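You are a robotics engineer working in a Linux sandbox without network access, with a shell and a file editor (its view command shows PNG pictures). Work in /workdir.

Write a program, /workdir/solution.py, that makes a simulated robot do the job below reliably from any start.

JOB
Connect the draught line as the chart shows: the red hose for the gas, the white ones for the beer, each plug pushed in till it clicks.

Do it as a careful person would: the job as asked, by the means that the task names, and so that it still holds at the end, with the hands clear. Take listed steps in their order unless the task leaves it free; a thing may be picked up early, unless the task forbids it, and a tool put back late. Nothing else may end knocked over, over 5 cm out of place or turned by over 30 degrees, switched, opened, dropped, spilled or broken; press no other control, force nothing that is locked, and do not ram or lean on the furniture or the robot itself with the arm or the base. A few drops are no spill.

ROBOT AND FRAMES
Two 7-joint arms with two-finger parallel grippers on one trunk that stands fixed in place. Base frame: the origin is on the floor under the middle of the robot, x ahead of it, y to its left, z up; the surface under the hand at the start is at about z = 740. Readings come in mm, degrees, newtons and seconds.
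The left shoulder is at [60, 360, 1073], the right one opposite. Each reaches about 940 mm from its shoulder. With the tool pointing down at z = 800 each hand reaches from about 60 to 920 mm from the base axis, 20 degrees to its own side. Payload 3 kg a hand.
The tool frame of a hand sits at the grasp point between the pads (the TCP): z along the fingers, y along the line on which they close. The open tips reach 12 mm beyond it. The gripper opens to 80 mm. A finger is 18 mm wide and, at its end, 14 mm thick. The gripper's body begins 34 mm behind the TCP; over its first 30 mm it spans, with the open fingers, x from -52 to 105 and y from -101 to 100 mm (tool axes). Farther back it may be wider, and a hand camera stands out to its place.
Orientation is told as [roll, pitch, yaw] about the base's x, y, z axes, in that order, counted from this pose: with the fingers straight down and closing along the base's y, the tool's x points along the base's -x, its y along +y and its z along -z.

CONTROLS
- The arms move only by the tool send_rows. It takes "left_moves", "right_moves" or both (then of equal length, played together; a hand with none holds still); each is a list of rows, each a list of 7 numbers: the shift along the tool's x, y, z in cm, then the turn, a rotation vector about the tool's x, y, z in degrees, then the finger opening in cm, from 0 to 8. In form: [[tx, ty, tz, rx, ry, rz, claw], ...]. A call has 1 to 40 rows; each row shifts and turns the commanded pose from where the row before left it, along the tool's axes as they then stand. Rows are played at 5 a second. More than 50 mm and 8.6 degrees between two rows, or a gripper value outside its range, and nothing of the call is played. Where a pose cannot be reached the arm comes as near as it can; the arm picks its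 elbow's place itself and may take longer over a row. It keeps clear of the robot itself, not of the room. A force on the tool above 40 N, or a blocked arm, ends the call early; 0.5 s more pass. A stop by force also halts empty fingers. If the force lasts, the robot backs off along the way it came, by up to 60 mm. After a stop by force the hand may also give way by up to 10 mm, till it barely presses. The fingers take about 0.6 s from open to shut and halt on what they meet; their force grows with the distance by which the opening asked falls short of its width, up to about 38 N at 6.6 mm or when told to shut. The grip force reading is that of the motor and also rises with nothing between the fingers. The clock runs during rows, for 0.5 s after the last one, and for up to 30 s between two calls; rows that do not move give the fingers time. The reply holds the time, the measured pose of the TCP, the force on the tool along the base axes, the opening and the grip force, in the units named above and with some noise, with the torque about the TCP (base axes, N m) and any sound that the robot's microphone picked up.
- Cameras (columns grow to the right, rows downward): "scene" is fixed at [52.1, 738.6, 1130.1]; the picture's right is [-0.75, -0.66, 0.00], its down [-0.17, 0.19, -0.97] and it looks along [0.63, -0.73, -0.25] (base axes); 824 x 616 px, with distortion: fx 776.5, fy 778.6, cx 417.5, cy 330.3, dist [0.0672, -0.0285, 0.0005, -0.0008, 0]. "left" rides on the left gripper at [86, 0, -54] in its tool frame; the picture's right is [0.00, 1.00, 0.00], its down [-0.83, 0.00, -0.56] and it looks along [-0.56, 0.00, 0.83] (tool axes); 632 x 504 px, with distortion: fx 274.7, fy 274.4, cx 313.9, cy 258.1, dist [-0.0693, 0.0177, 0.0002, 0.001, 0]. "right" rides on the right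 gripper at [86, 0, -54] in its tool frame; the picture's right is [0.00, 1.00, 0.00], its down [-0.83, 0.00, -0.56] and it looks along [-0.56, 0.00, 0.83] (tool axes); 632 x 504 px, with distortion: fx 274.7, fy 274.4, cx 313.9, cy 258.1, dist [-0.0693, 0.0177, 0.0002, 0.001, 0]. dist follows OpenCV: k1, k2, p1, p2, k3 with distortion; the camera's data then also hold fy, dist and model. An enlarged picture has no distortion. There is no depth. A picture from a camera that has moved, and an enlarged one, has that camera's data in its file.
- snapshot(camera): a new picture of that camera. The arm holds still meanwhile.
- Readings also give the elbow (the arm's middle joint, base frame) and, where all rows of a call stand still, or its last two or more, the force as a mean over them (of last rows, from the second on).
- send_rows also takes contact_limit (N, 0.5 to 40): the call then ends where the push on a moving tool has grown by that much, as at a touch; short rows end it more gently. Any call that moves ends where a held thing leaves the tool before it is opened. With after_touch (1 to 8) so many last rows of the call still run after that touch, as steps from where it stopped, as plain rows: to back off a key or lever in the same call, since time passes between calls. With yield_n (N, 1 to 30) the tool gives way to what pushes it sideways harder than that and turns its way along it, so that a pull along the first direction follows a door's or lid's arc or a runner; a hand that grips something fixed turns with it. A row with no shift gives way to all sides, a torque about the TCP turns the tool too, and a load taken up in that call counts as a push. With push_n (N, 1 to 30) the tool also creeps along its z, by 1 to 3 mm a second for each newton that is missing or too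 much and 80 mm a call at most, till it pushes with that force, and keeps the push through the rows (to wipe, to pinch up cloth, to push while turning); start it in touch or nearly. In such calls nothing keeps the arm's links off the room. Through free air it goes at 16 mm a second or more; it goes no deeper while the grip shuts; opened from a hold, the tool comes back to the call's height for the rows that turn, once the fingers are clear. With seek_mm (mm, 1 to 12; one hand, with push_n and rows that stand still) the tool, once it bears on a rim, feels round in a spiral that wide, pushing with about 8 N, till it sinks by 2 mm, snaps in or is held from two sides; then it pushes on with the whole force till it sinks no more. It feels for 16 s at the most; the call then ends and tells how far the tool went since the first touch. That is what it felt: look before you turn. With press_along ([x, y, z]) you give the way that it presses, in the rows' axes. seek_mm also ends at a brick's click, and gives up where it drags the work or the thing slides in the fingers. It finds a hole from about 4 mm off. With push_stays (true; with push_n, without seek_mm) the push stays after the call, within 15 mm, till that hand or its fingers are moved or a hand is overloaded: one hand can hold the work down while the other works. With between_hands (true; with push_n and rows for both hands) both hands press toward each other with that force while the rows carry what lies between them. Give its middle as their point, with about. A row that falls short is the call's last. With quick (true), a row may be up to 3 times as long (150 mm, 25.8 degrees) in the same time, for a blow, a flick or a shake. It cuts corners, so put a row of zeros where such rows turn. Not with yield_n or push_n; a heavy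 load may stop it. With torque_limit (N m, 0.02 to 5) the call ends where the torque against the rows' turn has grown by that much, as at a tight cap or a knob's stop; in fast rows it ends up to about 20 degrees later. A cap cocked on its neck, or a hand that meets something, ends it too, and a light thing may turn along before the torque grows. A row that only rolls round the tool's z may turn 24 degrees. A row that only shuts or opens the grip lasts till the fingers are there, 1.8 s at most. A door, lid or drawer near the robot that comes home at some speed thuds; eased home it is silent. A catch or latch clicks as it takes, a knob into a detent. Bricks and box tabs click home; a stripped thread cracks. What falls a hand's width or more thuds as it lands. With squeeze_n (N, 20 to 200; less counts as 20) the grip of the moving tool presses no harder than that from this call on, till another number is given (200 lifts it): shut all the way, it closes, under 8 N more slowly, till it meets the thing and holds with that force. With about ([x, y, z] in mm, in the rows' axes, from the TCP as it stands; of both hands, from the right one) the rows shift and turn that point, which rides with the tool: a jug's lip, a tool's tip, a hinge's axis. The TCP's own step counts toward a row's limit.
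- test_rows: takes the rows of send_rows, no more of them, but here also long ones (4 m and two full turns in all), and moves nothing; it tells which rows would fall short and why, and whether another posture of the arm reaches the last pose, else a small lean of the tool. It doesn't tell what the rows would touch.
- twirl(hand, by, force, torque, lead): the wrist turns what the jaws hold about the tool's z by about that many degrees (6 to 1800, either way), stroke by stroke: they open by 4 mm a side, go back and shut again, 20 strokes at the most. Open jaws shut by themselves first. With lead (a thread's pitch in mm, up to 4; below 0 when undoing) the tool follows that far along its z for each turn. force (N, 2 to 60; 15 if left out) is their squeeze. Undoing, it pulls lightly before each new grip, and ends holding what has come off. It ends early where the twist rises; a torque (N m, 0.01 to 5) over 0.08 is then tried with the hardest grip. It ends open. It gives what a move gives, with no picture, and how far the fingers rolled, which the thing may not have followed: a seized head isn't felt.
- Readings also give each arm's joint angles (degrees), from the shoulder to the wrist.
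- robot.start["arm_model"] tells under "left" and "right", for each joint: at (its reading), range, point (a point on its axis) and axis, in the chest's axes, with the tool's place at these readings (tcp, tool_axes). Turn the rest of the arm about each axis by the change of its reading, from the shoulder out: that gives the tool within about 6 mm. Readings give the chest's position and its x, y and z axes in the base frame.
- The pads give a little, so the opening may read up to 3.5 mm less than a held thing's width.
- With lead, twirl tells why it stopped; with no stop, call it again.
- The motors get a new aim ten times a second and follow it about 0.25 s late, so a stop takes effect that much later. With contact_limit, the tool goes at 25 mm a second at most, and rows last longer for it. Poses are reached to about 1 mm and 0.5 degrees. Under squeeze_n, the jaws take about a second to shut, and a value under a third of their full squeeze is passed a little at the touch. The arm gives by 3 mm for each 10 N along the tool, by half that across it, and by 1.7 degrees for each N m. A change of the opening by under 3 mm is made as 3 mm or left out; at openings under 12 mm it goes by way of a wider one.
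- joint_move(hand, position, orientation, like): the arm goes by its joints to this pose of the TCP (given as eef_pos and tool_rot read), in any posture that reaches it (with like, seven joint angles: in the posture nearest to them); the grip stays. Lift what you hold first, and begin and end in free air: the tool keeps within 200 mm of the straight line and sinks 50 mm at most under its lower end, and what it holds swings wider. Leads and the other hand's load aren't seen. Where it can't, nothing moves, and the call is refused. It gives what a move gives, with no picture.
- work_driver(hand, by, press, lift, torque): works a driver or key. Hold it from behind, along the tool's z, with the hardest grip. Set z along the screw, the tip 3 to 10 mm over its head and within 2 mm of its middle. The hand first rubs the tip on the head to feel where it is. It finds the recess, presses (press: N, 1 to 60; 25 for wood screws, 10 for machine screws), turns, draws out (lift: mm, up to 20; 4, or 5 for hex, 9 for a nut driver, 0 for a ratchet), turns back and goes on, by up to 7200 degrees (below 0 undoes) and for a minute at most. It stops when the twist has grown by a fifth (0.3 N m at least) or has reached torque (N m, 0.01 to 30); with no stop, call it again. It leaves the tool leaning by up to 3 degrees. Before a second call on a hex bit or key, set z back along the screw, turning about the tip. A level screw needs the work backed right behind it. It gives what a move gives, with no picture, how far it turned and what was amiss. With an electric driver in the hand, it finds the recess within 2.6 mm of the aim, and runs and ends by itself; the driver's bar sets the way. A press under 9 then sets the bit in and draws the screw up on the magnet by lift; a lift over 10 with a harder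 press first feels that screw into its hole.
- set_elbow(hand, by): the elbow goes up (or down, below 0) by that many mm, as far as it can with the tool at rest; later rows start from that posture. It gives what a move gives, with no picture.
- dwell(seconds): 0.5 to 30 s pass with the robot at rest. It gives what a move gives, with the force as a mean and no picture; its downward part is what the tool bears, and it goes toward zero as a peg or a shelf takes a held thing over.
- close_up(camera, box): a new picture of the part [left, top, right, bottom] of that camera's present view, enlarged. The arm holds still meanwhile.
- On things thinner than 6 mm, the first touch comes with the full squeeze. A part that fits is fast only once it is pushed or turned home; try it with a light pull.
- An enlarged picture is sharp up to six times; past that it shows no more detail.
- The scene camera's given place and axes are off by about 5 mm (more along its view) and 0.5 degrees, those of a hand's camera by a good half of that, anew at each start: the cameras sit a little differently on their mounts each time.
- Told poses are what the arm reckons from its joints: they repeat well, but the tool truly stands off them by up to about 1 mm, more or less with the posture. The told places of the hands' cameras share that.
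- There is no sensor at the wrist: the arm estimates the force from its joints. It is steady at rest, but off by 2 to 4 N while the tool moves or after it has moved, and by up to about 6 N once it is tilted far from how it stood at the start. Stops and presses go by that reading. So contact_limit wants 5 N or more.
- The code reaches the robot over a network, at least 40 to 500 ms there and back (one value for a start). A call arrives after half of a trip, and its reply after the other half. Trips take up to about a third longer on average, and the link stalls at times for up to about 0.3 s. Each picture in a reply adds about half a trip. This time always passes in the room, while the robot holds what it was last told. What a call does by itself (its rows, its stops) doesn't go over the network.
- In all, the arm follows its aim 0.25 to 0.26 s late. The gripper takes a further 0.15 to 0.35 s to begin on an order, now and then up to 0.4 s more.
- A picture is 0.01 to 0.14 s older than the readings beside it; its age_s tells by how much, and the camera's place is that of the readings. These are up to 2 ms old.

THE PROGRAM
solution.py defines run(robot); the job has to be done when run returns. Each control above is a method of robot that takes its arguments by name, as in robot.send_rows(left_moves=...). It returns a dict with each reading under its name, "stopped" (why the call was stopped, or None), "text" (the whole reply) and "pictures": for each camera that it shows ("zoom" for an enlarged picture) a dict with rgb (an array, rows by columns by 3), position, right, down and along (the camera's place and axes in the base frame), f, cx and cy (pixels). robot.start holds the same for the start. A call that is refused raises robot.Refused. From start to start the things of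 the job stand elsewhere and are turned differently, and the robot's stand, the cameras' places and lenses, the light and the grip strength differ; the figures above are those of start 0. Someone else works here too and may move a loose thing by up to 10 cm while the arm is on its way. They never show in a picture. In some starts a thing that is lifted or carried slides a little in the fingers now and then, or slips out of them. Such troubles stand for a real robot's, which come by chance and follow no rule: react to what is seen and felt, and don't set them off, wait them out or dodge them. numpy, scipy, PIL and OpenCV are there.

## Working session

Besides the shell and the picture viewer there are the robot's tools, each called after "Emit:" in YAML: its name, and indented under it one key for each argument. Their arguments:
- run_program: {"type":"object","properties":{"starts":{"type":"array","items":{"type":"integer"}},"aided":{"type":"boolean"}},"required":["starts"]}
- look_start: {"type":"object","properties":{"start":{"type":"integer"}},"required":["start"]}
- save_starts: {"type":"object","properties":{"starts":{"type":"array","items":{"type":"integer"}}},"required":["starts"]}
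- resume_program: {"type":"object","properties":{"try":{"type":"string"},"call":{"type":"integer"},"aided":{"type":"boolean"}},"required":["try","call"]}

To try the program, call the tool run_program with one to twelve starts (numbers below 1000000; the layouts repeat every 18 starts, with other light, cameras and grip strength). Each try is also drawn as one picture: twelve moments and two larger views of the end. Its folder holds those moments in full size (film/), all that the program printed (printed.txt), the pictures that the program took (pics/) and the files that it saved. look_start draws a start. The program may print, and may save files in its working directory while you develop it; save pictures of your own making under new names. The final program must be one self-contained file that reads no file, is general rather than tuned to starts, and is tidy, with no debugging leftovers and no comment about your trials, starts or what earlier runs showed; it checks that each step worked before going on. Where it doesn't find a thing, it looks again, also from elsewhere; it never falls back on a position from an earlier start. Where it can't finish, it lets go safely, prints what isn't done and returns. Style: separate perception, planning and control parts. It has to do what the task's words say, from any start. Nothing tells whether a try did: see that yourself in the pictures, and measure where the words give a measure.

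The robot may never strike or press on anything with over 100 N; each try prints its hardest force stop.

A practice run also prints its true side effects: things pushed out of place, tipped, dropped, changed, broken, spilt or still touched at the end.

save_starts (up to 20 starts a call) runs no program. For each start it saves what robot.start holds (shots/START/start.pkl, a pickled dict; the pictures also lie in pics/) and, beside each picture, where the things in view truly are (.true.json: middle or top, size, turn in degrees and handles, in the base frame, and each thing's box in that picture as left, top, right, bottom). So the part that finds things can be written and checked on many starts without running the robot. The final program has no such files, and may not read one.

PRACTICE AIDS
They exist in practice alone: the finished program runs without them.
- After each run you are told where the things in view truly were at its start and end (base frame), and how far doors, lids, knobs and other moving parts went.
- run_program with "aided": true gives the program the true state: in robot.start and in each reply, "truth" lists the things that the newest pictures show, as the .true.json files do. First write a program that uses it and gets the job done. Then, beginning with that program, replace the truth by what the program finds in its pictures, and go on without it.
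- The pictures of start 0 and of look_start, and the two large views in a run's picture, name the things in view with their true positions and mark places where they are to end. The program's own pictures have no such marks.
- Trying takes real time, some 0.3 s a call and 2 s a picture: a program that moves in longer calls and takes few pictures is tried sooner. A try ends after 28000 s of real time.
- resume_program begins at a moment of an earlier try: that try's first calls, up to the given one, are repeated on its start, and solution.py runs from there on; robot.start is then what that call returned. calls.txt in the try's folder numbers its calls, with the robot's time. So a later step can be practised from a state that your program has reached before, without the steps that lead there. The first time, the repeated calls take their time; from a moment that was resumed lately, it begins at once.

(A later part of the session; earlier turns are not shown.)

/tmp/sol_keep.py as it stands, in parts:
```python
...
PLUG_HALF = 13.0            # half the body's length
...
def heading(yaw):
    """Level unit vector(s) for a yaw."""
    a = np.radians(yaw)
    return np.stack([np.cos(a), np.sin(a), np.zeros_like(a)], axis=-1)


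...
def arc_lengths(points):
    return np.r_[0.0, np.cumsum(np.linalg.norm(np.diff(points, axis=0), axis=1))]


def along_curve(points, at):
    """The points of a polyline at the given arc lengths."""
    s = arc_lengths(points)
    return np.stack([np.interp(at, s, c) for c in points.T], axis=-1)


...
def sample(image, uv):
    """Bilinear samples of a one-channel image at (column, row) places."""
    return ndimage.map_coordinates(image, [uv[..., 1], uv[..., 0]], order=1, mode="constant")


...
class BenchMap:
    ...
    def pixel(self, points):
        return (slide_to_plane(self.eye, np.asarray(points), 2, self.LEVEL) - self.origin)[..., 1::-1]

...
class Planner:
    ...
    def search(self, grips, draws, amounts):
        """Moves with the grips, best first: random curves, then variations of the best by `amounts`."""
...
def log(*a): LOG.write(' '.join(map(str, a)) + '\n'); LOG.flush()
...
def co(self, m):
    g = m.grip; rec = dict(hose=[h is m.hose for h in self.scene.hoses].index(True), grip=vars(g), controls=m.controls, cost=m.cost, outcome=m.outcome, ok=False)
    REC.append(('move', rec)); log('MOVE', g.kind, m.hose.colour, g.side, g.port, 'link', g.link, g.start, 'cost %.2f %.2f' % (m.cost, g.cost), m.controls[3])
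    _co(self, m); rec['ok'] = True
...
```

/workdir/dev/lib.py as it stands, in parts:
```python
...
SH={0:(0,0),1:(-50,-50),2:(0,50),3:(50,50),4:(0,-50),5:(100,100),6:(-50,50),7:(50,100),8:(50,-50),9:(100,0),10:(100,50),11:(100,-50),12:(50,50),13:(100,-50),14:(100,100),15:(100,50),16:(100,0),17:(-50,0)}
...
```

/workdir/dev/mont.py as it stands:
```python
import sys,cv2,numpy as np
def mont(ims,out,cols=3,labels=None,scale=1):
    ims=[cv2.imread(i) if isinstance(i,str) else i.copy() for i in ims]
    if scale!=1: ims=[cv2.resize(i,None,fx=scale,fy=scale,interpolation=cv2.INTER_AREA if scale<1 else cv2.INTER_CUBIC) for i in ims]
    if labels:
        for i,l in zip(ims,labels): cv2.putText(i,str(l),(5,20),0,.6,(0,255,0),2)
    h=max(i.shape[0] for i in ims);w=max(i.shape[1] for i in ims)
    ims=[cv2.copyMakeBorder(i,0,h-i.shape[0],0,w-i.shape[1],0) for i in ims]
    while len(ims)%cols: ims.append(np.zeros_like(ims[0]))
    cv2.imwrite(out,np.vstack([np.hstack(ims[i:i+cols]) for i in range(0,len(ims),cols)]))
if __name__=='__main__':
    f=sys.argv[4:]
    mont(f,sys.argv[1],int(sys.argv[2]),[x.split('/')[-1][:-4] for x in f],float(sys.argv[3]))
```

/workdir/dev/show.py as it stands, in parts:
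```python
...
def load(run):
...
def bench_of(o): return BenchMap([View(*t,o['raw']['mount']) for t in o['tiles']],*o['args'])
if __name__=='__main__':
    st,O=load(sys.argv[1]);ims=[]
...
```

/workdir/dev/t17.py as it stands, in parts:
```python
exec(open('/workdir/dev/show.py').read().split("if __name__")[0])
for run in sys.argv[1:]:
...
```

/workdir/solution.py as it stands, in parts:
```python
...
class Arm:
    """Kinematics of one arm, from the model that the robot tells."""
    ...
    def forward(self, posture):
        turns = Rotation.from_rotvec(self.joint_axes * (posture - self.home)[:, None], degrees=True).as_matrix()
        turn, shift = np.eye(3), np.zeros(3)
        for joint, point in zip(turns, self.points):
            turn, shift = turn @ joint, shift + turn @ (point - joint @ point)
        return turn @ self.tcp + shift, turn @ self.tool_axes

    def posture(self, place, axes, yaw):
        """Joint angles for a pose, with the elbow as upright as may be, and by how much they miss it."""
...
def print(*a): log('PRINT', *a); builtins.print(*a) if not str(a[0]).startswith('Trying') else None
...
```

```bash
cd /workdir && cat > /tmp/s.py <<'EOF'
import numpy as np
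from scipy.spatial.transform import Rotation
def run(robot):
    r=robot.start
    A=Rotation.from_euler("xyz", r["right_tool_rot"], degrees=True).as_matrix() @ np.diag([-1.,1,-1])
    d=A.T@[1,0,0]
    for k in range(14):
        r=robot.send_rows(right_moves=[[*(d*.1),0,0,0,0]]*2)
        print(r['right_eef_pos'],r['right_force'],[int(a) for a in r['right_joint angles']],[l for l in r['text'].split('\n') if l.startswith('heard')],r['stopped'])
        if 'snap' in r['text'] or r['stopped']: break
EOF
cp /tmp/s.py solution.py
export OMP_NUM_THREADS=1; cat > dev/t18.py <<'EOF'
exec(open('/workdir/dev/lib.py').read())
D=pickle.load(open('runs/011_start6/rec.pkl','rb'));a=Arm(D['start'],'right')
for q0 in ([38,36,-1,109,134,-19,-102],[37,59,0,66,146,-33,-117]):
    q0=np.array(q0,float);p,ax=a.forward(q0);q1,e=a.posture(p,ax,0.0);print(q1,e)
    for t in np.linspace(0,1,6):
        pp,aa=a.forward(q0+(q1-q0)*t);print('  ',pp-p,Rotation.from_matrix(aa@ax.T).as_rotvec(degrees=True))
EOF
python3 dev/t18.py
```

```text
[ 55.9  29.8 -26.7 137.6   2.8  -6.8  30.9] 0.15786477805798316
   [0. 0. 0.] [-0.  0. -0.]
   [ 38.5 -29.5  18.2] [-1.8 -6.1 -0.9]
   [ 62.2 -32.1  33.6] [-1.2 -9.3 -0.2]
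   [ 64.5 -19.   36.5] [ 0.3 -8.8  0.9]
   [43.  -4.3 24. ] [ 1.  -5.3  1.2]
   [-0.1 -0.1 -0.1] [-0.  0. -0.]
[ 41.1  42.3 -16.6 106.9 -45.    5.7  76. ] 0.009377989425166452
   [0. 0. 0.] [-0.  0. -0.]
   [ 83.1 -36.2  60. ] [  1.2 -17.1  -2.4]
   [122.8  -8.8 107.7] [  8.1 -23.1   3. ]
   [110.9  35.7 105.4] [ 12.3 -17.    8. ]
   [61.3 45.9 58.1] [ 9.1 -6.1  6.9]
   [ 0. -0.  0.] [ 0.  0. -0.]
```

Emit:
resume_program:
  try: "011_start6"
  call: 110

```text
start 6: the program ran to its end; ended at 202 s after 14 calls; force stops 0; side effects: beer plug b is still touched; picture: runs/013_start6/film.png
truly, at the start (base frame, mm): red hose middle [481.0, 192.0, 744.0]; hose plug middle [532.0, 68.0, 748.0], turned 38.0 degrees; hose plug middle [578.0, 100.0, 748.0], turned 39.0 degrees; white hose middle [477.0, 340.0, 745.0]; hose plug middle [469.0, 219.0, 748.0], turned -92.0 degrees; hose plug middle [534.0, 215.0, 748.0], turned -6.0 degrees; white hose middle [604.0, -114.0, 744.0]; hose plug middle [550.0, -4.0, 748.0], turned 35.0 degrees; hose plug middle [599.0, 24.0, 748.0], turned 37.0 degrees; white hose middle [439.0, -168.0, 744.0]; hose plug middle [383.0, -45.0, 748.0], turned 16.0 degrees; hose plug middle [438.0, -34.0, 748.0], turned 16.0 degrees; stubby bottle middle [597.0, 457.0, 824.0], turned -15.0 degrees; stubby bottle middle [683.0, 457.0, 824.0], turned -65.0 degrees; stubby bottle middle [597.0, 543.0, 824.0], turned -40.0 degrees; notched divider middle [465.0, 445.0, 780.0], turned 0.0 degrees
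truly, at the end (base frame, mm): red hose middle [502.0, 308.0, 770.0]; hose plug middle [629.0, 249.0, 792.0], turned -92.0 degrees; hose plug middle [629.0, 350.0, 792.0], turned -90.0 degrees; white hose middle [442.0, 317.0, 747.0]; hose plug middle [485.0, 199.0, 749.0], turned 11.0 degrees; hose plug middle [529.0, 223.0, 748.0], turned 7.0 degrees; white hose middle [604.0, -114.0, 744.0]; hose plug middle [550.0, -4.0, 748.0], turned 34.0 degrees; hose plug middle [599.0, 24.0, 748.0], turned 37.0 degrees; white hose middle [457.0, -146.0, 745.0]; hose plug middle [392.0, 5.0, 748.0], turned 3.0 degrees; hose plug middle [620.0, -122.0, 786.0], turned 0.0 degrees; notched divider middle [465.0, 445.0, 780.0], turned 0.0 degrees; thumb nut middle [412.0, 530.0, 747.0], turned -90.0 degrees; thumb nut middle [412.0, 585.0, 747.0], turned -90.0 degrees; mini keg middle [790.0, 225.0, 805.0], turned 0.0 degrees
[603.8, -123.3, 800.3] [-1.1, -1.3, -1.1] [29, 42, 4, 99, 133, -22, -106] [] None
[605.9, -124.0, 800.0] [-1.5, -0.8, -1.4] [29, 42, 5, 99, 133, -23, -106] [] None
[606.3, -123.5, 800.0] [-4.8, -0.2, -0.3] [29, 43, 5, 98, 133, -23, -106] [] None
[606.3, -123.2, 800.1] [-8.7, -1.9, 0.6] [29, 43, 5, 98, 133, -23, -106] [] None
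[606.4, -123.2, 800.2] [-14.8, -1.7, 1.0] [28, 43, 6, 98, 133, -24, -106] [] None
[606.5, -123.1, 800.3] [-21.4, -4.3, 1.6] [28, 43, 6, 98, 133, -24, -106] [] None
[607.1, -123.0, 799.3] [-25.4, -4.2, 0.2] [27, 43, 6, 97, 133, -24, -107] [] None
[607.7, -122.8, 798.9] [-28.6, -4.1, -0.6] [27, 44, 7, 97, 133, -25, -107] [] None
[608.1, -122.8, 798.7] [-31.0, -3.1, -1.4] [27, 44, 7, 97, 133, -25, -107] [] None
[608.5, -122.6, 797.9] [-34.5, -4.0, -1.1] [27, 44, 7, 96, 133, -25, -107] [] None
[610.5, -122.4, 796.1] [-33.0, -3.4, -4.0] [26, 45, 8, 95, 133, -25, -108] [] None
[611.9, -122.4, 795.3] [-33.5, -3.2, -5.1] [26, 45, 8, 95, 133, -25, -108] [] None
[613.7, -122.4, 794.8] [-34.6, -2.2, -5.9] [26, 45, 8, 95, 133, -26, -108] [] None
[615.6, -122.1, 794.2] [-35.1, -4.2, -7.8] [25, 46, 9, 94, 133, -26, -108] [] None
```

```bash
cd /workdir && cp /tmp/sol_keep.py solution.py; export OMP_NUM_THREADS=1; cat > dev/t18.py <<'EOF'
exec(open('/workdir/dev/lib.py').read())
import re
def joints(a,q):
    turns = Rotation.from_rotvec(a.joint_axes * (q - a.home)[:, None], degrees=True).as_matrix()
    turn, shift = np.eye(3), np.zeros(3);P=[];A=[]
    for joint, point,ax in zip(turns, a.points,a.joint_axes):
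        P.append(turn@point+shift);A.append(turn@ax)
        turn, shift = turn @ joint, shift + turn @ (point - joint @ point)
    return np.array(P),np.array(A)
for s in (0,6,7,11):
  D=pickle.load(open('runs/011_start%d/rec.pkl'%s,'rb'));dx,dy=SH[s]
  for l in open('runs/011_start%d/log.txt'%s):
    if 'first touch' in l:
        a=Arm(D['start'],'right' if l.split()[1]=='r' else 'left');q=np.array(eval(re.search(r'J (\[.*?\])',l)[1]),float)
        P,A=joints(a,q);o=[690+dx,dy,740]
        print(s,l.split()[0],l.split()[1],q[4:6],'tcp',(a.forward(q)[0]-o).round(),'wrist',(P[5]-o).round(),'j7',(P[6]-o).round(),'j6ax',(A[5]*100).round(),'elbow',(P[3]-o).round())
EOF
python3 dev/t18.py
```

```text
0 86.0 r [146. -33.] tcp [-17. -28.  74.] wrist [-91.  47. 272.] j7 [-69. -30. 159.] j6ax [ 76. -47.  46.] elbow [-380. -171.  425.]
0 129.8 r [-49.   0.] tcp [ -13. -263.   71.] wrist [-149. -333.  236.] j7 [ -55. -263.  162.] j6ax [-72.  60. -34.] elbow [-386. -338.  549.]
0 209.2 r [50.  6.] tcp [ -14. -172.   64.] wrist [-176. -147.  219.] j7 [ -55. -172.  156.] j6ax [26. 96. 12.] elbow [-428. -182.  518.]
0 251.0 r [54. 19.] tcp [-16.  34.  65.] wrist [-195.   21.  200.] j7 [-66.  35. 151.] j6ax [-14.  99.  -9.] elbow [-507.  -70.  421.]
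0 298.9 l [39.  9.] tcp [-19. 296.  56.] wrist [-184.  213.  185.] j7 [-61. 253. 137.] j6ax [-12.  90.  41.] elbow [-455.  111.  451.]
0 309.8 l [38.  9.] tcp [-10. 293.  65.] wrist [-177.  214.  193.] j7 [-52. 252. 145.] j6ax [-12.  91.  40.] elbow [-451.  116.  456.]
0 363.1 l [51.  7.] tcp [-14. 196.  65.] wrist [-172.  166.  223.] j7 [-54. 196. 157.] j6ax [-31.  94. -13.] elbow [-424.  192.  523.]
0 407.0 l [54.  8.] tcp [-12. 158.  64.] wrist [-175.  130.  216.] j7 [-54. 156. 155.] j6ax [-26.  96. -11.] elbow [-438.  161.  506.]
0 450.0 l [36. 33.] tcp [ -14. -131.   70.] wrist [-170.  -89.  227.] j7 [ -55. -131.  161.] j6ax [43. 88. 20.] elbow [-479.   79.  401.]
6 102.0 l [109. -32.] tcp [-10. 292.  67.] wrist [-84. 123. 195.] j7 [-53. 249. 146.] j6ax [-89.   4. -45.] elbow [-323.  194.  499.]
6 144.7 l [103. -27.] tcp [-11. 199.  68.] wrist [-90. 108. 259.] j7 [-52. 198. 159.] j6ax [-91.  -8. -41.] elbow [-317.  287.  525.]
6 198.1 r [130. -23.] tcp [ -24. -181.   62.] wrist [-95. -96. 258.] j7 [ -68. -181.  152.] j6ax [ 87. -25.  43.] elbow [-341. -273.  508.]
6 218.5 r [126. -25.] tcp [ -24. -169.   62.] wrist [-98. -85. 257.] j7 [ -67. -170.  152.] j6ax [ 88. -20.  42.] elbow [-335. -278.  504.]
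6 274.5 l [48. 26.] tcp [ -11. -125.   67.] wrist [-170. -100.  224.] j7 [ -50. -124.  159.] j6ax [25. 96. 10.] elbow [-474.   21.  441.]
6 316.8 r [12.  0.] tcp [ -15. -177.   62.] wrist [-174. -206.  219.] j7 [ -55. -176.  154.] j6ax [-31.  94. -15.] elbow [-391. -247.  544.]
6 362.7 r [48. 20.] tcp [-22.  47.  69.] wrist [-197.   15.  207.] j7 [-72.  47. 155.] j6ax [-31.  94. -17.] elbow [-498. -108.  427.]
7 100.4 r [26.  8.] tcp [ -17. -261.   63.] wrist [-182. -264.  216.] j7 [ -58. -260.  154.] j6ax [ -4. 100.  -2.] elbow [-448. -304.  502.]
7 183.9 r [27. 21.] tcp [-33. -18.  65.] wrist [-201.  -63.  208.] j7 [-81. -20. 153.] j6ax [-42.  88. -22.] elbow [-504. -198.  417.]
7 297.0 r [37. 17.] tcp [ -18. -162.   66.] wrist [-183. -172.  219.] j7 [ -59. -163.  157.] j6ax [ -9. 100.  -4.] elbow [-479. -240.  467.]
7 339.1 r [33. 32.] tcp [-21.  43.  70.] wrist [-189.   -6.  212.] j7 [-71.  43. 157.] j6ax [-47.  84. -26.] elbow [-502. -188.  363.]
11 96.1 r [52. 18.] tcp [-17. -25.  69.] wrist [-198.  -20.  204.] j7 [-68. -25. 155.] j6ax [  5. 100.   2.] elbow [-521.  -75.  420.]
11 144.9 r [-24.   9.] tcp [  -9. -277.   68.] wrist [-170. -308.  222.] j7 [ -51. -276.  159.] j6ax [-33.  93. -17.] elbow [-449. -322.  498.]
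11 260.4 l [30. 24.] tcp [-13. 293.  63.] wrist [-179.  225.  198.] j7 [-54. 250. 143.] j6ax [ 5. 87. 49.] elbow [-512.  176.  400.]
11 315.4 l [39. 21.] tcp [-12. 190.  65.] wrist [-173.  187.  223.] j7 [-51. 192. 157.] j6ax [ -6. 100.  -4.] elbow [-486.  230.  455.]
11 434.4 r [33. 19.] tcp [-19.  42.  72.] wrist [-197.   18.  208.] j7 [-70.  41. 159.] j6ax [-23.  96. -13.] elbow [-516.  -78.  416.]
11 549.6 l [-14.  18.] tcp [-17.  35.  69.] wrist [-174.  102.  216.] j7 [-67.  37. 155.] j6ax [62. 70. 35.] elbow [-474.  233.  432.]
11 561.5 l [-15.  15.] tcp [-19.  27.  72.] wrist [-179.   99.  213.] j7 [-73.  30. 157.] j6ax [64. 67. 38.] elbow [-479.  227.  433.]
```

View /workdir/runs/012_start6/pics/137_scene.png

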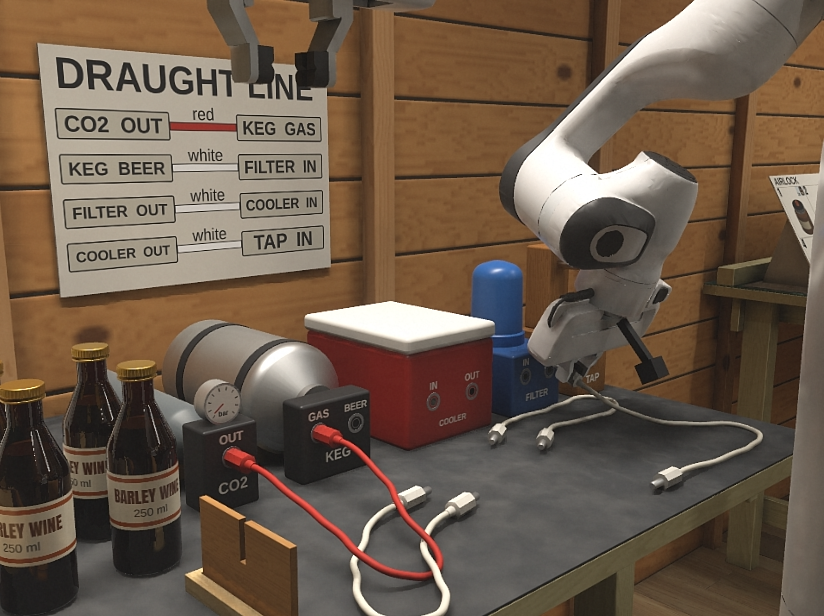

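```bash
cd /workdir && cat > /tmp/s.py <<'EOF'
def run(robot):
    r=robot.close_up(camera='right',box=[260,290,370,378])
EOF
cp /tmp/s.py solution.py
```

```text
(no output)
```

Emit:
resume_program:
  try: "011_start6"
  call: 110

```text
start 6: the program ran to its end; ended at 188 s after 1 calls; force stops 0; side effects: beer plug b is still touched; picture: runs/014_start6/film.png
truly, at the start (base frame, mm): red hose middle [481.0, 192.0, 744.0]; hose plug middle [532.0, 68.0, 748.0], turned 38.0 degrees; hose plug middle [578.0, 100.0, 748.0], turned 39.0 degrees; white hose middle [477.0, 340.0, 745.0]; hose plug middle [469.0, 219.0, 748.0], turned -92.0 degrees; hose plug middle [534.0, 215.0, 748.0], turned -6.0 degrees; white hose middle [604.0, -114.0, 744.0]; hose plug middle [550.0, -4.0, 748.0], turned 35.0 degrees; hose plug middle [599.0, 24.0, 748.0], turned 37.0 degrees; white hose middle [439.0, -168.0, 744.0]; hose plug middle [383.0, -45.0, 748.0], turned 16.0 degrees; hose plug middle [438.0, -34.0, 748.0], turned 16.0 degrees; stubby bottle middle [597.0, 457.0, 824.0], turned -15.0 degrees; stubby bottle middle [683.0, 457.0, 824.0], turned -65.0 degrees; stubby bottle middle [597.0, 543.0, 824.0], turned -40.0 degrees; notched divider middle [465.0, 445.0, 780.0], turned 0.0 degrees
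truly, at the end (base frame, mm): red hose middle [502.0, 308.0, 770.0]; hose plug middle [629.0, 249.0, 792.0], turned -92.0 degrees; hose plug middle [629.0, 350.0, 792.0], turned -90.0 degrees; white hose middle [442.0, 317.0, 747.0]; hose plug middle [485.0, 199.0, 749.0], turned 11.0 degrees; hose plug middle [529.0, 223.0, 748.0], turned 7.0 degrees; white hose middle [604.0, -114.0, 744.0]; hose plug middle [550.0, -4.0, 748.0], turned 35.0 degrees; hose plug middle [599.0, 24.0, 748.0], turned 37.0 degrees; white hose middle [446.0, -150.0, 749.0]; hose plug middle [391.0, 1.0, 748.0], turned 1.0 degrees; hose plug middle [610.0, -124.0, 792.0], turned 3.0 degrees; notched divider middle [465.0, 445.0, 780.0], turned 0.0 degrees; thumb nut middle [412.0, 530.0, 747.0], turned -90.0 degrees; thumb nut middle [412.0, 585.0, 747.0], turned -90.0 degrees; locking peg middle [467.0, 546.0, 749.0], turned -90.0 degrees
```

Emit:
resume_program:
  try: "011_start6"
  call: 107

```text
start 6: the program ran to its end; ended at 176 s after 1 calls; force stops 0; side effects: beer plug b is still touched; picture: runs/015_start6/film.png
truly, at the start (base frame, mm): red hose middle [481.0, 192.0, 744.0]; hose plug middle [532.0, 68.0, 748.0], turned 38.0 degrees; hose plug middle [578.0, 100.0, 748.0], turned 39.0 degrees; white hose middle [477.0, 340.0, 745.0]; hose plug middle [469.0, 219.0, 748.0], turned -92.0 degrees; hose plug middle [534.0, 215.0, 748.0], turned -6.0 degrees; white hose middle [604.0, -114.0, 744.0]; hose plug middle [550.0, -4.0, 748.0], turned 35.0 degrees; hose plug middle [599.0, 24.0, 748.0], turned 37.0 degrees; white hose middle [439.0, -168.0, 744.0]; hose plug middle [383.0, -45.0, 748.0], turned 16.0 degrees; hose plug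 middle [438.0, -34.0, 748.0], turned 16.0 degrees; stubby bottle middle [597.0, 457.0, 824.0], turned -15.0 degrees; stubby bottle middle [683.0, 457.0, 824.0], turned -65.0 degrees; stubby bottle middle [597.0, 543.0, 824.0], turned -40.0 degrees; notched divider middle [465.0, 445.0, 780.0], turned 0.0 degrees
truly, at the end (base frame, mm): red hose middle [502.0, 308.0, 770.0]; hose plug middle [629.0, 249.0, 792.0], turned -92.0 degrees; hose plug middle [629.0, 350.0, 792.0], turned -90.0 degrees; white hose middle [442.0, 317.0, 747.0]; hose plug middle [485.0, 199.0, 749.0], turned 11.0 degrees; hose plug middle [529.0, 223.0, 748.0], turned 7.0 degrees; white hose middle [604.0, -114.0, 744.0]; hose plug middle [550.0, -4.0, 748.0], turned 35.0 degrees; hose plug middle [599.0, 24.0, 748.0], turned 37.0 degrees; white hose middle [438.0, -168.0, 744.0]; hose plug middle [383.0, -45.0, 748.0], turned 17.0 degrees; hose plug middle [437.0, -34.0, 749.0], turned 163.0 degrees; notched divider middle [465.0, 445.0, 780.0], turned 0.0 degrees; locking peg middle [467.0, 546.0, 749.0], turned -90.0 degrees; stubby bottle middle [597.0, 457.0, 824.0], turned -15.0 degrees; stubby bottle middle [597.0, 543.0, 824.0], turned -40.0 degrees
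```

```bash
cd /workdir && cp /tmp/sol_keep.py solution.py; python3 -c "
import cv2,numpy as np,glob
f=[sorted(glob.glob('runs/%s_start6/pics/*zoom.png'%r))[-1] for r in ('015','014')];print(f)
cv2.imwrite('view/m.png',np.hstack([np.uint8(np.clip(cv2.imread(x)*1.6,0,255)) for x in f]))"
```

```text
['runs/015_start6/pics/131_zoom.png', 'runs/014_start6/pics/136_zoom.png']
```

View /workdir/view/m.png

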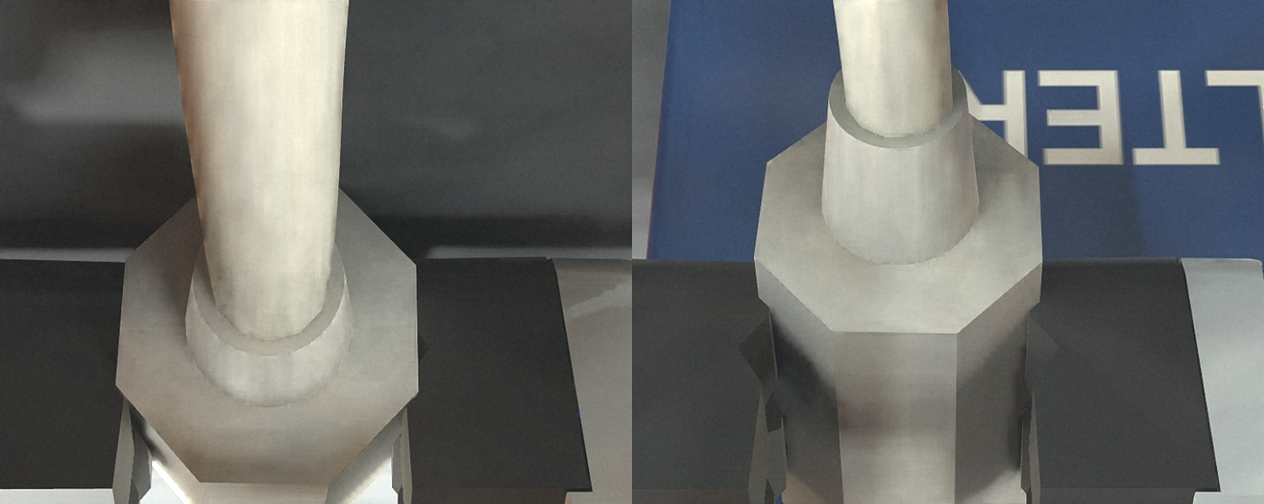

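```bash
cd /workdir && cat > /tmp/s.py <<'EOF'
def run(robot):
    for k in range(4):
        r=robot.set_elbow(hand='right',by=-35)
        print(r['t'],r['right_eef_pos'],r['right_tool_rot'],[int(a) for a in r['right_joint angles']],r['right_elbow'],r['stopped'],r['text'].split('\n')[-1][:150])
EOF
cp /tmp/s.py solution.py; grep -n "MOVE" -A12 runs/011_start0/log.txt | head -16 | cut -c1-150; sed -n 30,42p runs/011_start0/calls.txt
```

```text
22:MOVE insert white right COOLER OUT link 21 [579.6 -92.2  84. ] cost 8.43 0.00 [605.8 -26.8   0. ]
23-   47.2 l [ 349.6  480.4 1120.3] [-0.1, -0.1, -0.1] F [0.7, -0.2, 0.9] w 80.1 J [-22, -45, 0, 151, 0, 73, -22]
24-   49.6 r [579.7 -91.2 990.2] [-0.2, 0.1, 83.8] F [-1.1, -0.5, 0.4] w 80.1 J [26, 11, 0, 116, 0, 52, -56]
25-   50.8 r [579.1 -92.1 879.5] [-0.1, 0.2, 83.9] F [-1.6, -0.5, -0.7] w 24.6 J [26, 21, 1, 119, -1, 38, -55]
26-   FIT [579.5 -76.8 748.3] 86.1 from [581.  -79.3 748.3] 84.0 q 0.99
27-   52.4 r [578.2 -89.1 811.4] [-0.3, -30.1, 86.2] F [-2.6, -0.3, 0.4] w 24.6 J [-4, 32, 30, 124, 42, 17, -105]
28-   FIT [579.2 -77.  748.7] 86.2 from [579.5 -76.8 748.3] 86.1 q 0.99
29-   TEST 21 True
30-   53.6 r [578.6 -89.7 806. ] [-0.1, -30.0, 86.1] F [-1.4, 0.0, 0.7] w 24.6 J [-4, 33, 30, 124, 41, 16, -105]
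31-   56.2 r [578.4 -89.7 755.7] [-0.1, -30.0, 86.1] F [-0.9, -0.9, -0.5] w 24.6 J [-4, 42, 30, 121, 41, 11, -109]
32-   57.4 r [578.4 -89.8 755.6] [-0.1, -30.0, 86.1] F [-0.8, -0.5, -0.2] w 15.9 J [-4, 42, 30, 121, 41, 11, -109]
33-   73.2 r [605.3 -26.6 815.4] [-0.1, -29.9, 0.2] F [1.0, -3.3, -1.9] w 15.6 J [34, 48, 12, 89, 119, -32, -90]
34-   74.9 r [627.3 -26.7 799.9] [-0.1, -29.9, 0.2] F [1.5, -1.9, 0.1] w 15.6 J [33, 53, 12, 82, 122, -33, -95]
--
46:MOVE insert white right TAP IN link 21 [ 577.9 -217.3  -54.5] cost 0.29 0.01 [ 613.1 -269.4    0. ]
47-   106.0 r [ 577.8 -217.9  990. ] [0.0, -0.1, -54.6] F [-1.6, -0.6, -0.2] w 25.8 J [19, 3, -4, 126, 0, 49, 69]
30 37.5 s send_rows
31 39.1 s joint_move
32 39.2 s close_up
33 39.4 s close_up
34 47.2 s joint_move
35 49.6 s joint_move
36 50.8 s send_rows
37 50.9 s close_up
38 52.4 s send_rows
39 52.5 s close_up
40 52.8 s test_rows
41 53.6 s send_rows
42 56.2 s send_rows
```

Emit:
resume_program:
  try: "011_start6"
  call: 108

```text
start 6: the program ran to its end; ended at 189 s after 4 calls; force stops 0; side effects: beer plug b is still touched; picture: runs/016_start6/film.png
truly, at the start (base frame, mm): red hose middle [481.0, 192.0, 744.0]; hose plug middle [532.0, 68.0, 748.0], turned 38.0 degrees; hose plug middle [578.0, 100.0, 748.0], turned 39.0 degrees; white hose middle [477.0, 340.0, 745.0]; hose plug middle [469.0, 219.0, 748.0], turned -92.0 degrees; hose plug middle [534.0, 215.0, 748.0], turned -6.0 degrees; white hose middle [604.0, -114.0, 744.0]; hose plug middle [550.0, -4.0, 748.0], turned 35.0 degrees; hose plug middle [599.0, 24.0, 748.0], turned 37.0 degrees; white hose middle [439.0, -168.0, 744.0]; hose plug middle [383.0, -45.0, 748.0], turned 16.0 degrees; hose plug middle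 [438.0, -34.0, 748.0], turned 16.0 degrees; stubby bottle middle [597.0, 457.0, 824.0], turned -15.0 degrees; stubby bottle middle [683.0, 457.0, 824.0], turned -65.0 degrees; stubby bottle middle [597.0, 543.0, 824.0], turned -40.0 degrees; notched divider middle [465.0, 445.0, 780.0], turned 0.0 degrees
truly, at the end (base frame, mm): red hose middle [502.0, 308.0, 770.0]; hose plug middle [629.0, 249.0, 792.0], turned -92.0 degrees; hose plug middle [629.0, 350.0, 792.0], turned -90.0 degrees; white hose middle [442.0, 317.0, 747.0]; hose plug middle [485.0, 199.0, 749.0], turned 11.0 degrees; hose plug middle [529.0, 223.0, 748.0], turned 7.0 degrees; white hose middle [604.0, -114.0, 744.0]; hose plug middle [550.0, -4.0, 748.0], turned 35.0 degrees; hose plug middle [599.0, 24.0, 748.0], turned 37.0 degrees; white hose middle [414.0, -141.0, 763.0]; hose plug middle [399.0, 12.0, 749.0], turned -11.0 degrees; hose plug middle [571.0, -124.0, 808.0], turned 78.0 degrees; notched divider middle [465.0, 445.0, 780.0], turned 0.0 degrees; thumb nut middle [412.0, 530.0, 747.0], turned -90.0 degrees; thumb nut middle [412.0, 585.0, 747.0], turned -90.0 degrees; locking peg middle [467.0, 546.0, 749.0], turned -90.0 degrees
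185.7 [563.3, -122.9, 816.2] [0.1, -25.2, 0.3] [38, 36, -2, 109, 135, -19, -103] [258.9, -204.9, 1280.0] None chest axes: [[1.0, 0.0, 0.0], [0.0, 1.0, 0.0], [0.0, 0.0, 1.0]]
186.6 [564.0, -123.6, 816.4] [0.0, -24.7, -0.1] [39, 36, -3, 107, 141, -19, -109] [261.1, -204.0, 1278.1] None chest axes: [[1.0, 0.0001, 0.0], [-0.0001, 1.0, 0.0001], [0.0, -0.0001, 1.0]]
187.6 [564.1, -123.6, 816.5] [0.0, -24.7, -0.1] [39, 36, -3, 107, 141, -19, -109] [261.1, -204.0, 1278.1] None chest axes: [[1.0, 0.0, 0.0], [0.0, 1.0, 0.0], [0.0, 0.0, 1.0]]
188.6 [563.3, -123.2, 815.7] [0.1, -24.7, -0.1] [42, 37, -9, 106, 152, -19, -119] [257.2, -197.1, 1276.2] None chest axes: [[1.0, 0.0, 0.0], [0.0, 1.0, 0.0], [0.0, 0.0, 1.0]]
```

```bash
cd /workdir && cp /tmp/sol_keep.py solution.py; export OMP_NUM_THREADS=1; cat > dev/t19.py <<'EOF'
exec(open('/workdir/dev/show.py').read().split("if __name__")[0])
def centre_line(bench,hose):
    pts=[hose.points]
    a,b=hose.ends
    pts=np.r_[[a.centre+PLUG_HALF*heading(a.yaw)],hose.points,[b.centre+PLUG_HALF*heading(b.yaw)] if b else np.zeros((0,3))]
    uv=bench.pixel(pts);return along_curve(uv,np.arange(0,arc_lengths(uv)[-1],1.0))
def rough(img,line,idx):
    t=np.gradient(line,axis=0);n=t[:,::-1]*[1,-1]
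    p=np.array([[sample(img[...,c],line[idx]+k*n[idx]) for c in range(3)] for k in(-1,0,1)]).mean(axis=0)
    p=np.log(p+.1).T
    return np.abs(p-np.linspace(p[0],p[-1],len(p))).mean(axis=1).max(), np.abs(np.diff(p,axis=0)).mean(axis=1).sum()
ims=[]
for run,ks in [('011_start0',[2,3,4,5,7,8]),('011_start6',[0,1,2,3,6]),('011_start7',[0,1,2,3,4,6,7]),('011_start11',[0,1,3,4,5,6,8])]:
    st,O=load('runs/'+run)
    for k in ks:
        o=O[k];b=bench_of(o);H=o['scene'].hoses;L=[centre_line(b,h) for h in H]
        for i,j in itertools.combinations(range(len(H)),2):
            if len(H[i].ports)==2 and len(H[j].ports)==2: continue
            d,near=cKDTree(L[j]).query(L[i]);lab,n=ndimage.label(d<7)
            for q in range(1,n+1):
                I=np.flatnonzero(lab==q)
                if d[I].min()>2: continue
                J=np.arange(near[I].min()-3,near[I].max()+4).clip(0,len(L[j])-1);m=I[d[I].argmin()]
                d2=cKDTree(L[i][I]).query(L[j])[0];J=np.flatnonzero(d2<7)
                ra,rb=rough(b.image,L[i],I),rough(b.image,L[j],J)
                c=L[i][m];M=np.array([[4,0,60-4*c[0]],[0,4,60-4*c[1]]])
                im=cv2.warpAffine(np.uint8(np.clip(b.image[:,:,::-1]*75,0,255)),M,(120,150),flags=cv2.INTER_CUBIC)
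                top=(L[i][I] if ra[1]<rb[1] else L[j][J])
                for p in (top[0],top[-1]): cv2.circle(im,np.int32((p-c)*4+60).tolist(),3,(0,200,0),-1)
                im[120:]=0;cv2.putText(im,'%.2f %.2f'%tuple(sorted([ra[1],rb[1]])),(2,141),0,.55,(0,255,255),1);ims.append(im)
mont(ims,'view/m.png',13)
EOF
python3 dev/t19.py
```

```text
(no output)
```

View /workdir/view/m.png

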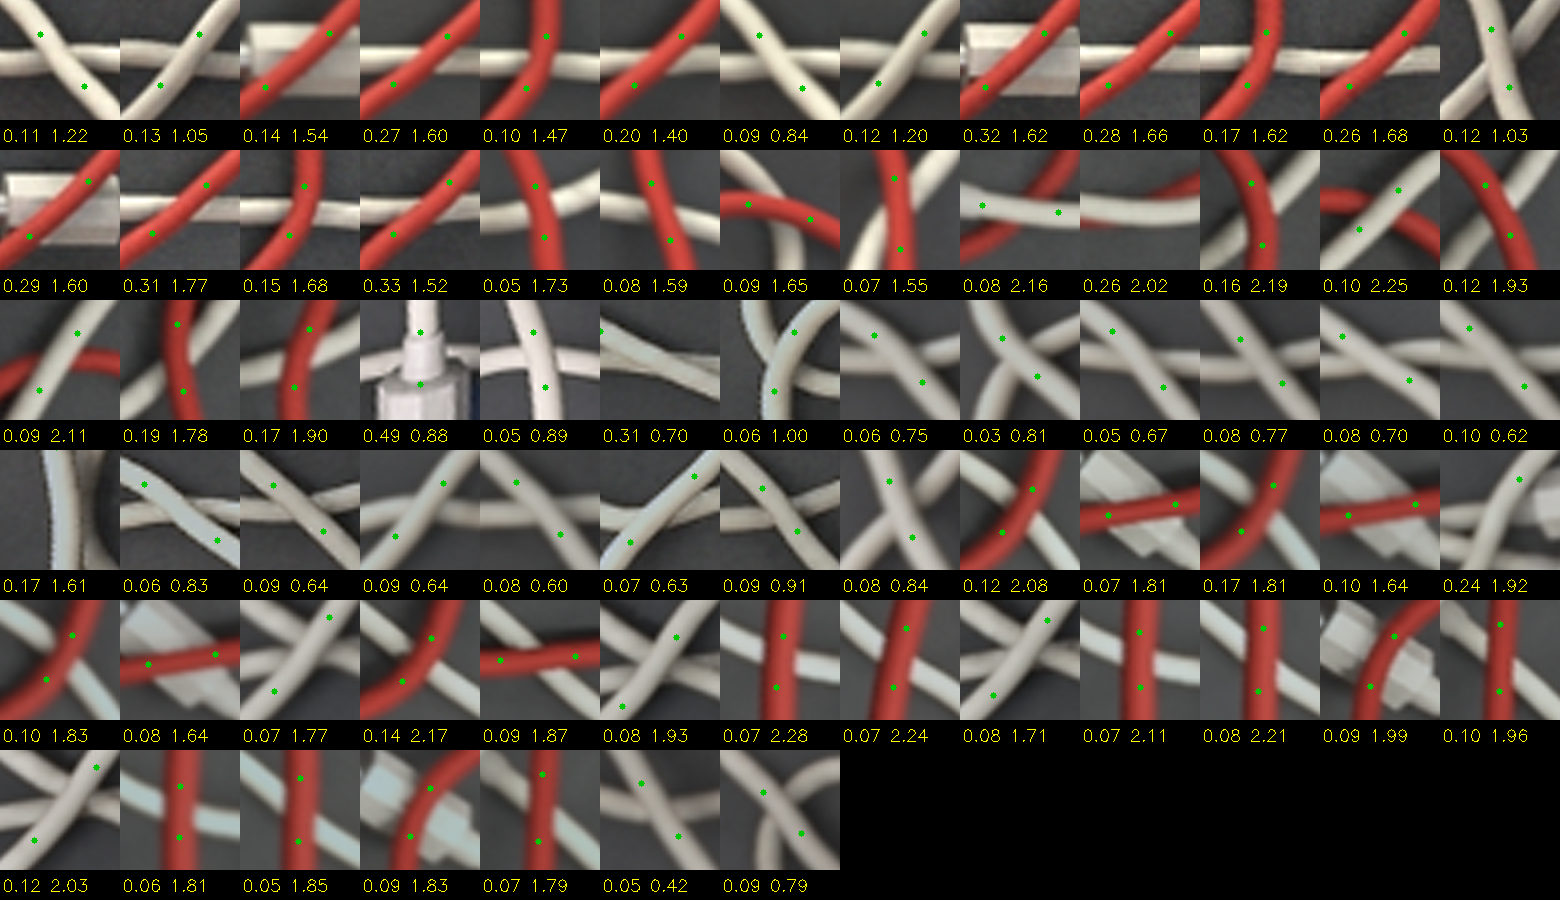

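```bash
cd /workdir && for s in 0 6 7 11; do grep -E "^MOVE insert|FIT|first touch" runs/011_start$s/log.txt | awk '/^MOVE/{printf "\n%s %s %s: ",$3,$5,$6} /FIT/{match($0,/[0-9.]+ *\]/); f=substr($0,RSTART,RLENGTH); q=$NF; last=f" "q} /first touch/{match($0,/first touch: \[[^]]*\]/); printf "%s %s | ", last, substr($0,RSTART+13,RLENGTH-13)}'; done; echo; cat dev/cal.py dev/sim.py
```

```text
white COOLER OUT: 748.7] 0.99 [6.7, 0.2, -0.1] | 
white TAP IN: 748.2] 0.94 [7.0, 0.1, 0.3] | 
white FILTER OUT: 747.9] 0.98 [11.7, -0.2, 0.5] | 
white COOLER IN: 748.4] 0.99 [11.0, 0.1, 0.4] | 
red CO2 OUT: 748.5] 1.00 [6.6, 0.0, 0.0] | 748.5] 1.00 [11.0, 0.0, 0.0] | 
red KEG GAS: 750.5] 0.99 [8.6, -0.7, -4.6] | 
white KEG BEER: 748.3] 0.95 [11.3, -0.1, 0.2] | 
white FILTER IN: 748.3] 0.96 [11.2, -0.3, 0.3] | 
red CO2 OUT: 748.] 1.00 [13.0, -0.5, 0.6] | 
red KEG GAS: 748.8] 1.00 [11.5, 0.0, 0.0] | 
white FILTER OUT: 749.3] 0.99 [0.9, -8.2, -5.9] | 749.3] 0.99 [0.1, 5.8, -2.4] | 
white FILTER IN: 748.5] 0.84 [12.2, 0.0, 0.7] | 
white FILTER OUT: 748.6] 0.99 [11.2, 0.0, 0.6] | 
white COOLER IN: 749.1] 0.96 [11.0, 0.6, 0.4] | 
white TAP IN: 749.3] 0.99 [12.0, 0.0, 0.0] | 
white COOLER OUT: 749.3] 0.99 [4.6, 0.2, -0.2] | 
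white FILTER OUT: 748.5] 0.99 [12.3, 0.3, 0.5] | 
white COOLER IN: 748.9] 0.99 [11.4, 0.5, -0.2] | 
white COOLER OUT: 748.9] 0.98 [12.5, 0.0, 0.4] | 
white TAP IN: 749.3] 0.70 [15.7, -0.7, -1.9] | 
white COOLER IN: 
red CO2 OUT: 748.7] 0.98 [11.5, -0.6, 0.1] | 
red KEG GAS: 750. ] 1.00 [17.2, 0.7, -0.9] | 
white COOLER IN: 749.8] 0.97 [11.2, 0.2, 0.6] | 
white COOLER IN: 750.1] 0.85 [12.8, 0.4, -0.9] | 750.1] 0.85 [15.6, -0.1, -3.1] | 
white FILTER IN: 
__name__='x';exec(open('/workdir/dev/show.py').read())
def cases(runs):
    out=[]
    for run in runs:
        st,O=load(run);arms={s:Arm(st,s) for s in('left','right')}
        for k,(o,n) in enumerate(zip(O,O[1:])):
            m=o['move']
            if not m or not o['ok'] or None in m.hose.ends: continue
            g=m.grip
            same=[h for h in n['scene'].hoses if h.colour==m.hose.colour and None not in h.ends and max(e.doubt for e in h.ends)<.5]
            want=set(m.hose.ports)|({g.port} if g.port else set())
            same=[h for h in same if set(h.ports)==want]
            oth=[chain_of(h) for h in o['scene'].hoses if h is not m.hose and h.colour==m.hose.colour and set(h.ports)==want]
            if not same: continue
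            dist=lambda a,b:min(np.abs(a-b).mean(),np.abs(a-b[::-1]).mean())
            h=max(same,key=lambda h:min([dist(chain_of(h),c) for c in oth]+[999]))
            if len(same)<=len(oth): continue
            out.append(dict(name=run[5:]+':%d'%k,P=Planner(o['scene'],m.hose,[],arms,[],None),m=m,obs=chain_of(h),o=o,n=n,second=len(want)==2))
    return out
def predict(c,stiff):
    m=c['m'];g=m.grip;K=len(stiff)
    pl,ax,yw=path_poses(np.array([m.controls]*K),[g.tilt]*K,[g.roll]*K,[g.carry]*K)
    return c['P'].simulate([g]*K,pl,yw,np.array(stiff))[0][-1]
def err(c,pred):
    e=[np.linalg.norm(pred-o,axis=-1) for o in(c['obs'],c['obs'][::-1])]
    e=np.where((e[0].mean(-1)<e[1].mean(-1))[:,None],e[0],e[1])
    return e.mean(-1),e[:,[0,1,-2,-1]].max(-1)
# closed loop of the planner on its own model, from the true plug places of the saved starts
exec(open('/workdir/dev/lib.py').read())
SOCK=dict(zip(("CO2 OUT","KEG GAS","KEG BEER","COOLER IN","COOLER OUT","FILTER IN","FILTER OUT","TAP IN"),(300,199,151,37,-27,-126,-174,-270)))
def hose_from(colour,ch,ports,sockets):
    ends=[]
    for k,(tip,tail) in enumerate(((ch[0],ch[1]),(ch[-1],ch[-2]))):
        yaw=yaw_of(tip-tail)
        ends.append(seated_end(ports[k],sockets[ports[k]]) if ports[k] else End(np.r_[tip-PLUG_TIP*heading(yaw)[:2],748.3],yaw))
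    P=along_curve(ch[1:-1],np.linspace(0,438,100));s=arc_lengths(P);z=np.full(100,743.)
    for e,d in zip(ends,(s,s[-1]-s)):
        if e.port: z=np.maximum(z,743+49*np.cos(np.pi/2*ramp(d,0,DROOP))**2)
    return Hose(colour,tuple(ends),np.c_[P,z],50.)
def u_chain(mid,yaw):
    s=STATIONS-STATIONS[-1]/2;r=28;a=np.clip(s/r,-np.pi/2,np.pi/2);rest=np.maximum(np.abs(s)-r*np.pi/2,0)
    P=np.c_[-r*np.cos(a)+rest,r*np.sin(a)];P[:,0]-=P[0,0]-PLUG_TIP
    return mid+P[:,:1]*heading(yaw)[:2]+P[:,1:]*heading(yaw+90)[:2]
def layout(seed):
    R=np.random.default_rng(seed);dx,dy=SH[seed%18];off=np.array([dx,dy])
    S={p:np.array([690.+dx,y+dy,792.5]) for p,y in SOCK.items()};H=[]
    for col,x,y,yaw in(('red',598,110,-90),('white',482,110,-90),('white',603,-60,90),('white',484,-60,90)):
        while True:
            ch=u_chain(np.array([x+R.uniform(-32,35),y+R.uniform(-65,65)]),yaw+R.uniform(-30,30))
            if ch[:,0].max()<682 and ch[:,0].min()>402 and ch[:,1].min()>-335 and ch[:,1].max()<372 and all(cKDTree(chain_of(h)[[0,1,-2,-1]]-off).query(ch[[0,1,-2,-1]])[0].min()>25 for h in H): break
        H.append(hose_from(col,ch+off,(None,None),S))
    return Scene(S,(402+dx,-325+dy,377+dy),H,())
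def picture(sc,m,k):
    fx=sc.face_x;y0=sc.sockets['COOLER IN'][1]
    im=np.full((185,380,3),40,np.uint8);px=lambda P:np.int32(np.c_[200-(P[:,1]-y0)/2,20+(fx-P[:,0])/2])
    cv2.polylines(im,[px(np.array([[fx,sc.area[1]],[sc.area[0],sc.area[1]],[sc.area[0],sc.area[2]],[fx,sc.area[2]]]))],True,(90,90,90))
    for h in sc.hoses:
        c=chain_of(h);col=(60,60,255) if h.colour=='red' else (230,230,230);cv2.polylines(im,[px(c)],False,col,1)
        for a,b in((c[0],c[1]),(c[-1],c[-2])): cv2.polylines(im,[px(np.array([a+(b-a)*.35,a+(b-a)*.75]))],False,col,5)
    if m:
        g=m.grip;cv2.polylines(im,[px(path_poses(m.controls,0,0,0)[0])],False,(0,255,255),1);cv2.circle(im,px(g.start[None])[0].tolist(),3,(0,255,255),-1);cv2.polylines(im,[px(m.outcome)],False,(255,100,255),1)
        cv2.putText(im,'%s %s %s %.1f(%.1f)'%(k,g.side[0],g.port or g.kind,m.cost,g.cost),(3,180),0,.45,(255,255,0))
    return im
def play(seed):
    st=pickle.load(open('/workdir/shots/0/start.pkl','rb'));arms={s:Arm(st,s) for s in('left','right')}
    sc=layout(seed);R=np.random.default_rng(seed);spent=Counter();ims=[];out='';t=time.time()
    for k in range(24):
        m=choose_move(sc,arms,[],spent,R);ims.append(picture(sc,m,k))
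        if not m: break
        g=m.grip;spent.update(m.ports);out+=dict(insert='I',pull='p',rake='r')[g.kind]
        P=Planner(sc,m.hose,[],arms,[],R);pl,ax,yw=path_poses(m.controls[None],[g.tilt],[g.roll],LIFT[g.kind])
        ch=P.simulate([g],pl,yw,STIFFNESS*np.exp(R.normal(0,.3)))[0][-1,0]
        ports=[e.port for e in m.hose.ends];taken=sc.taken
        if g.port: ports[g.link>0]=g.port;taken+=(g.port,);spent.clear()
        sc=Scene(sc.sockets,sc.area,[hose_from(h.colour,ch,ports,sc.sockets) if h is m.hose else h for h in sc.hoses],taken)
    print(seed,out,len(sc.taken),int(time.time()-t),flush=True);return ims
if __name__=='__main__':
    ims=[i for s in sys.argv[1:] for i in play(int(s))]
    mont(ims[:28],'view/m.png',4)
```

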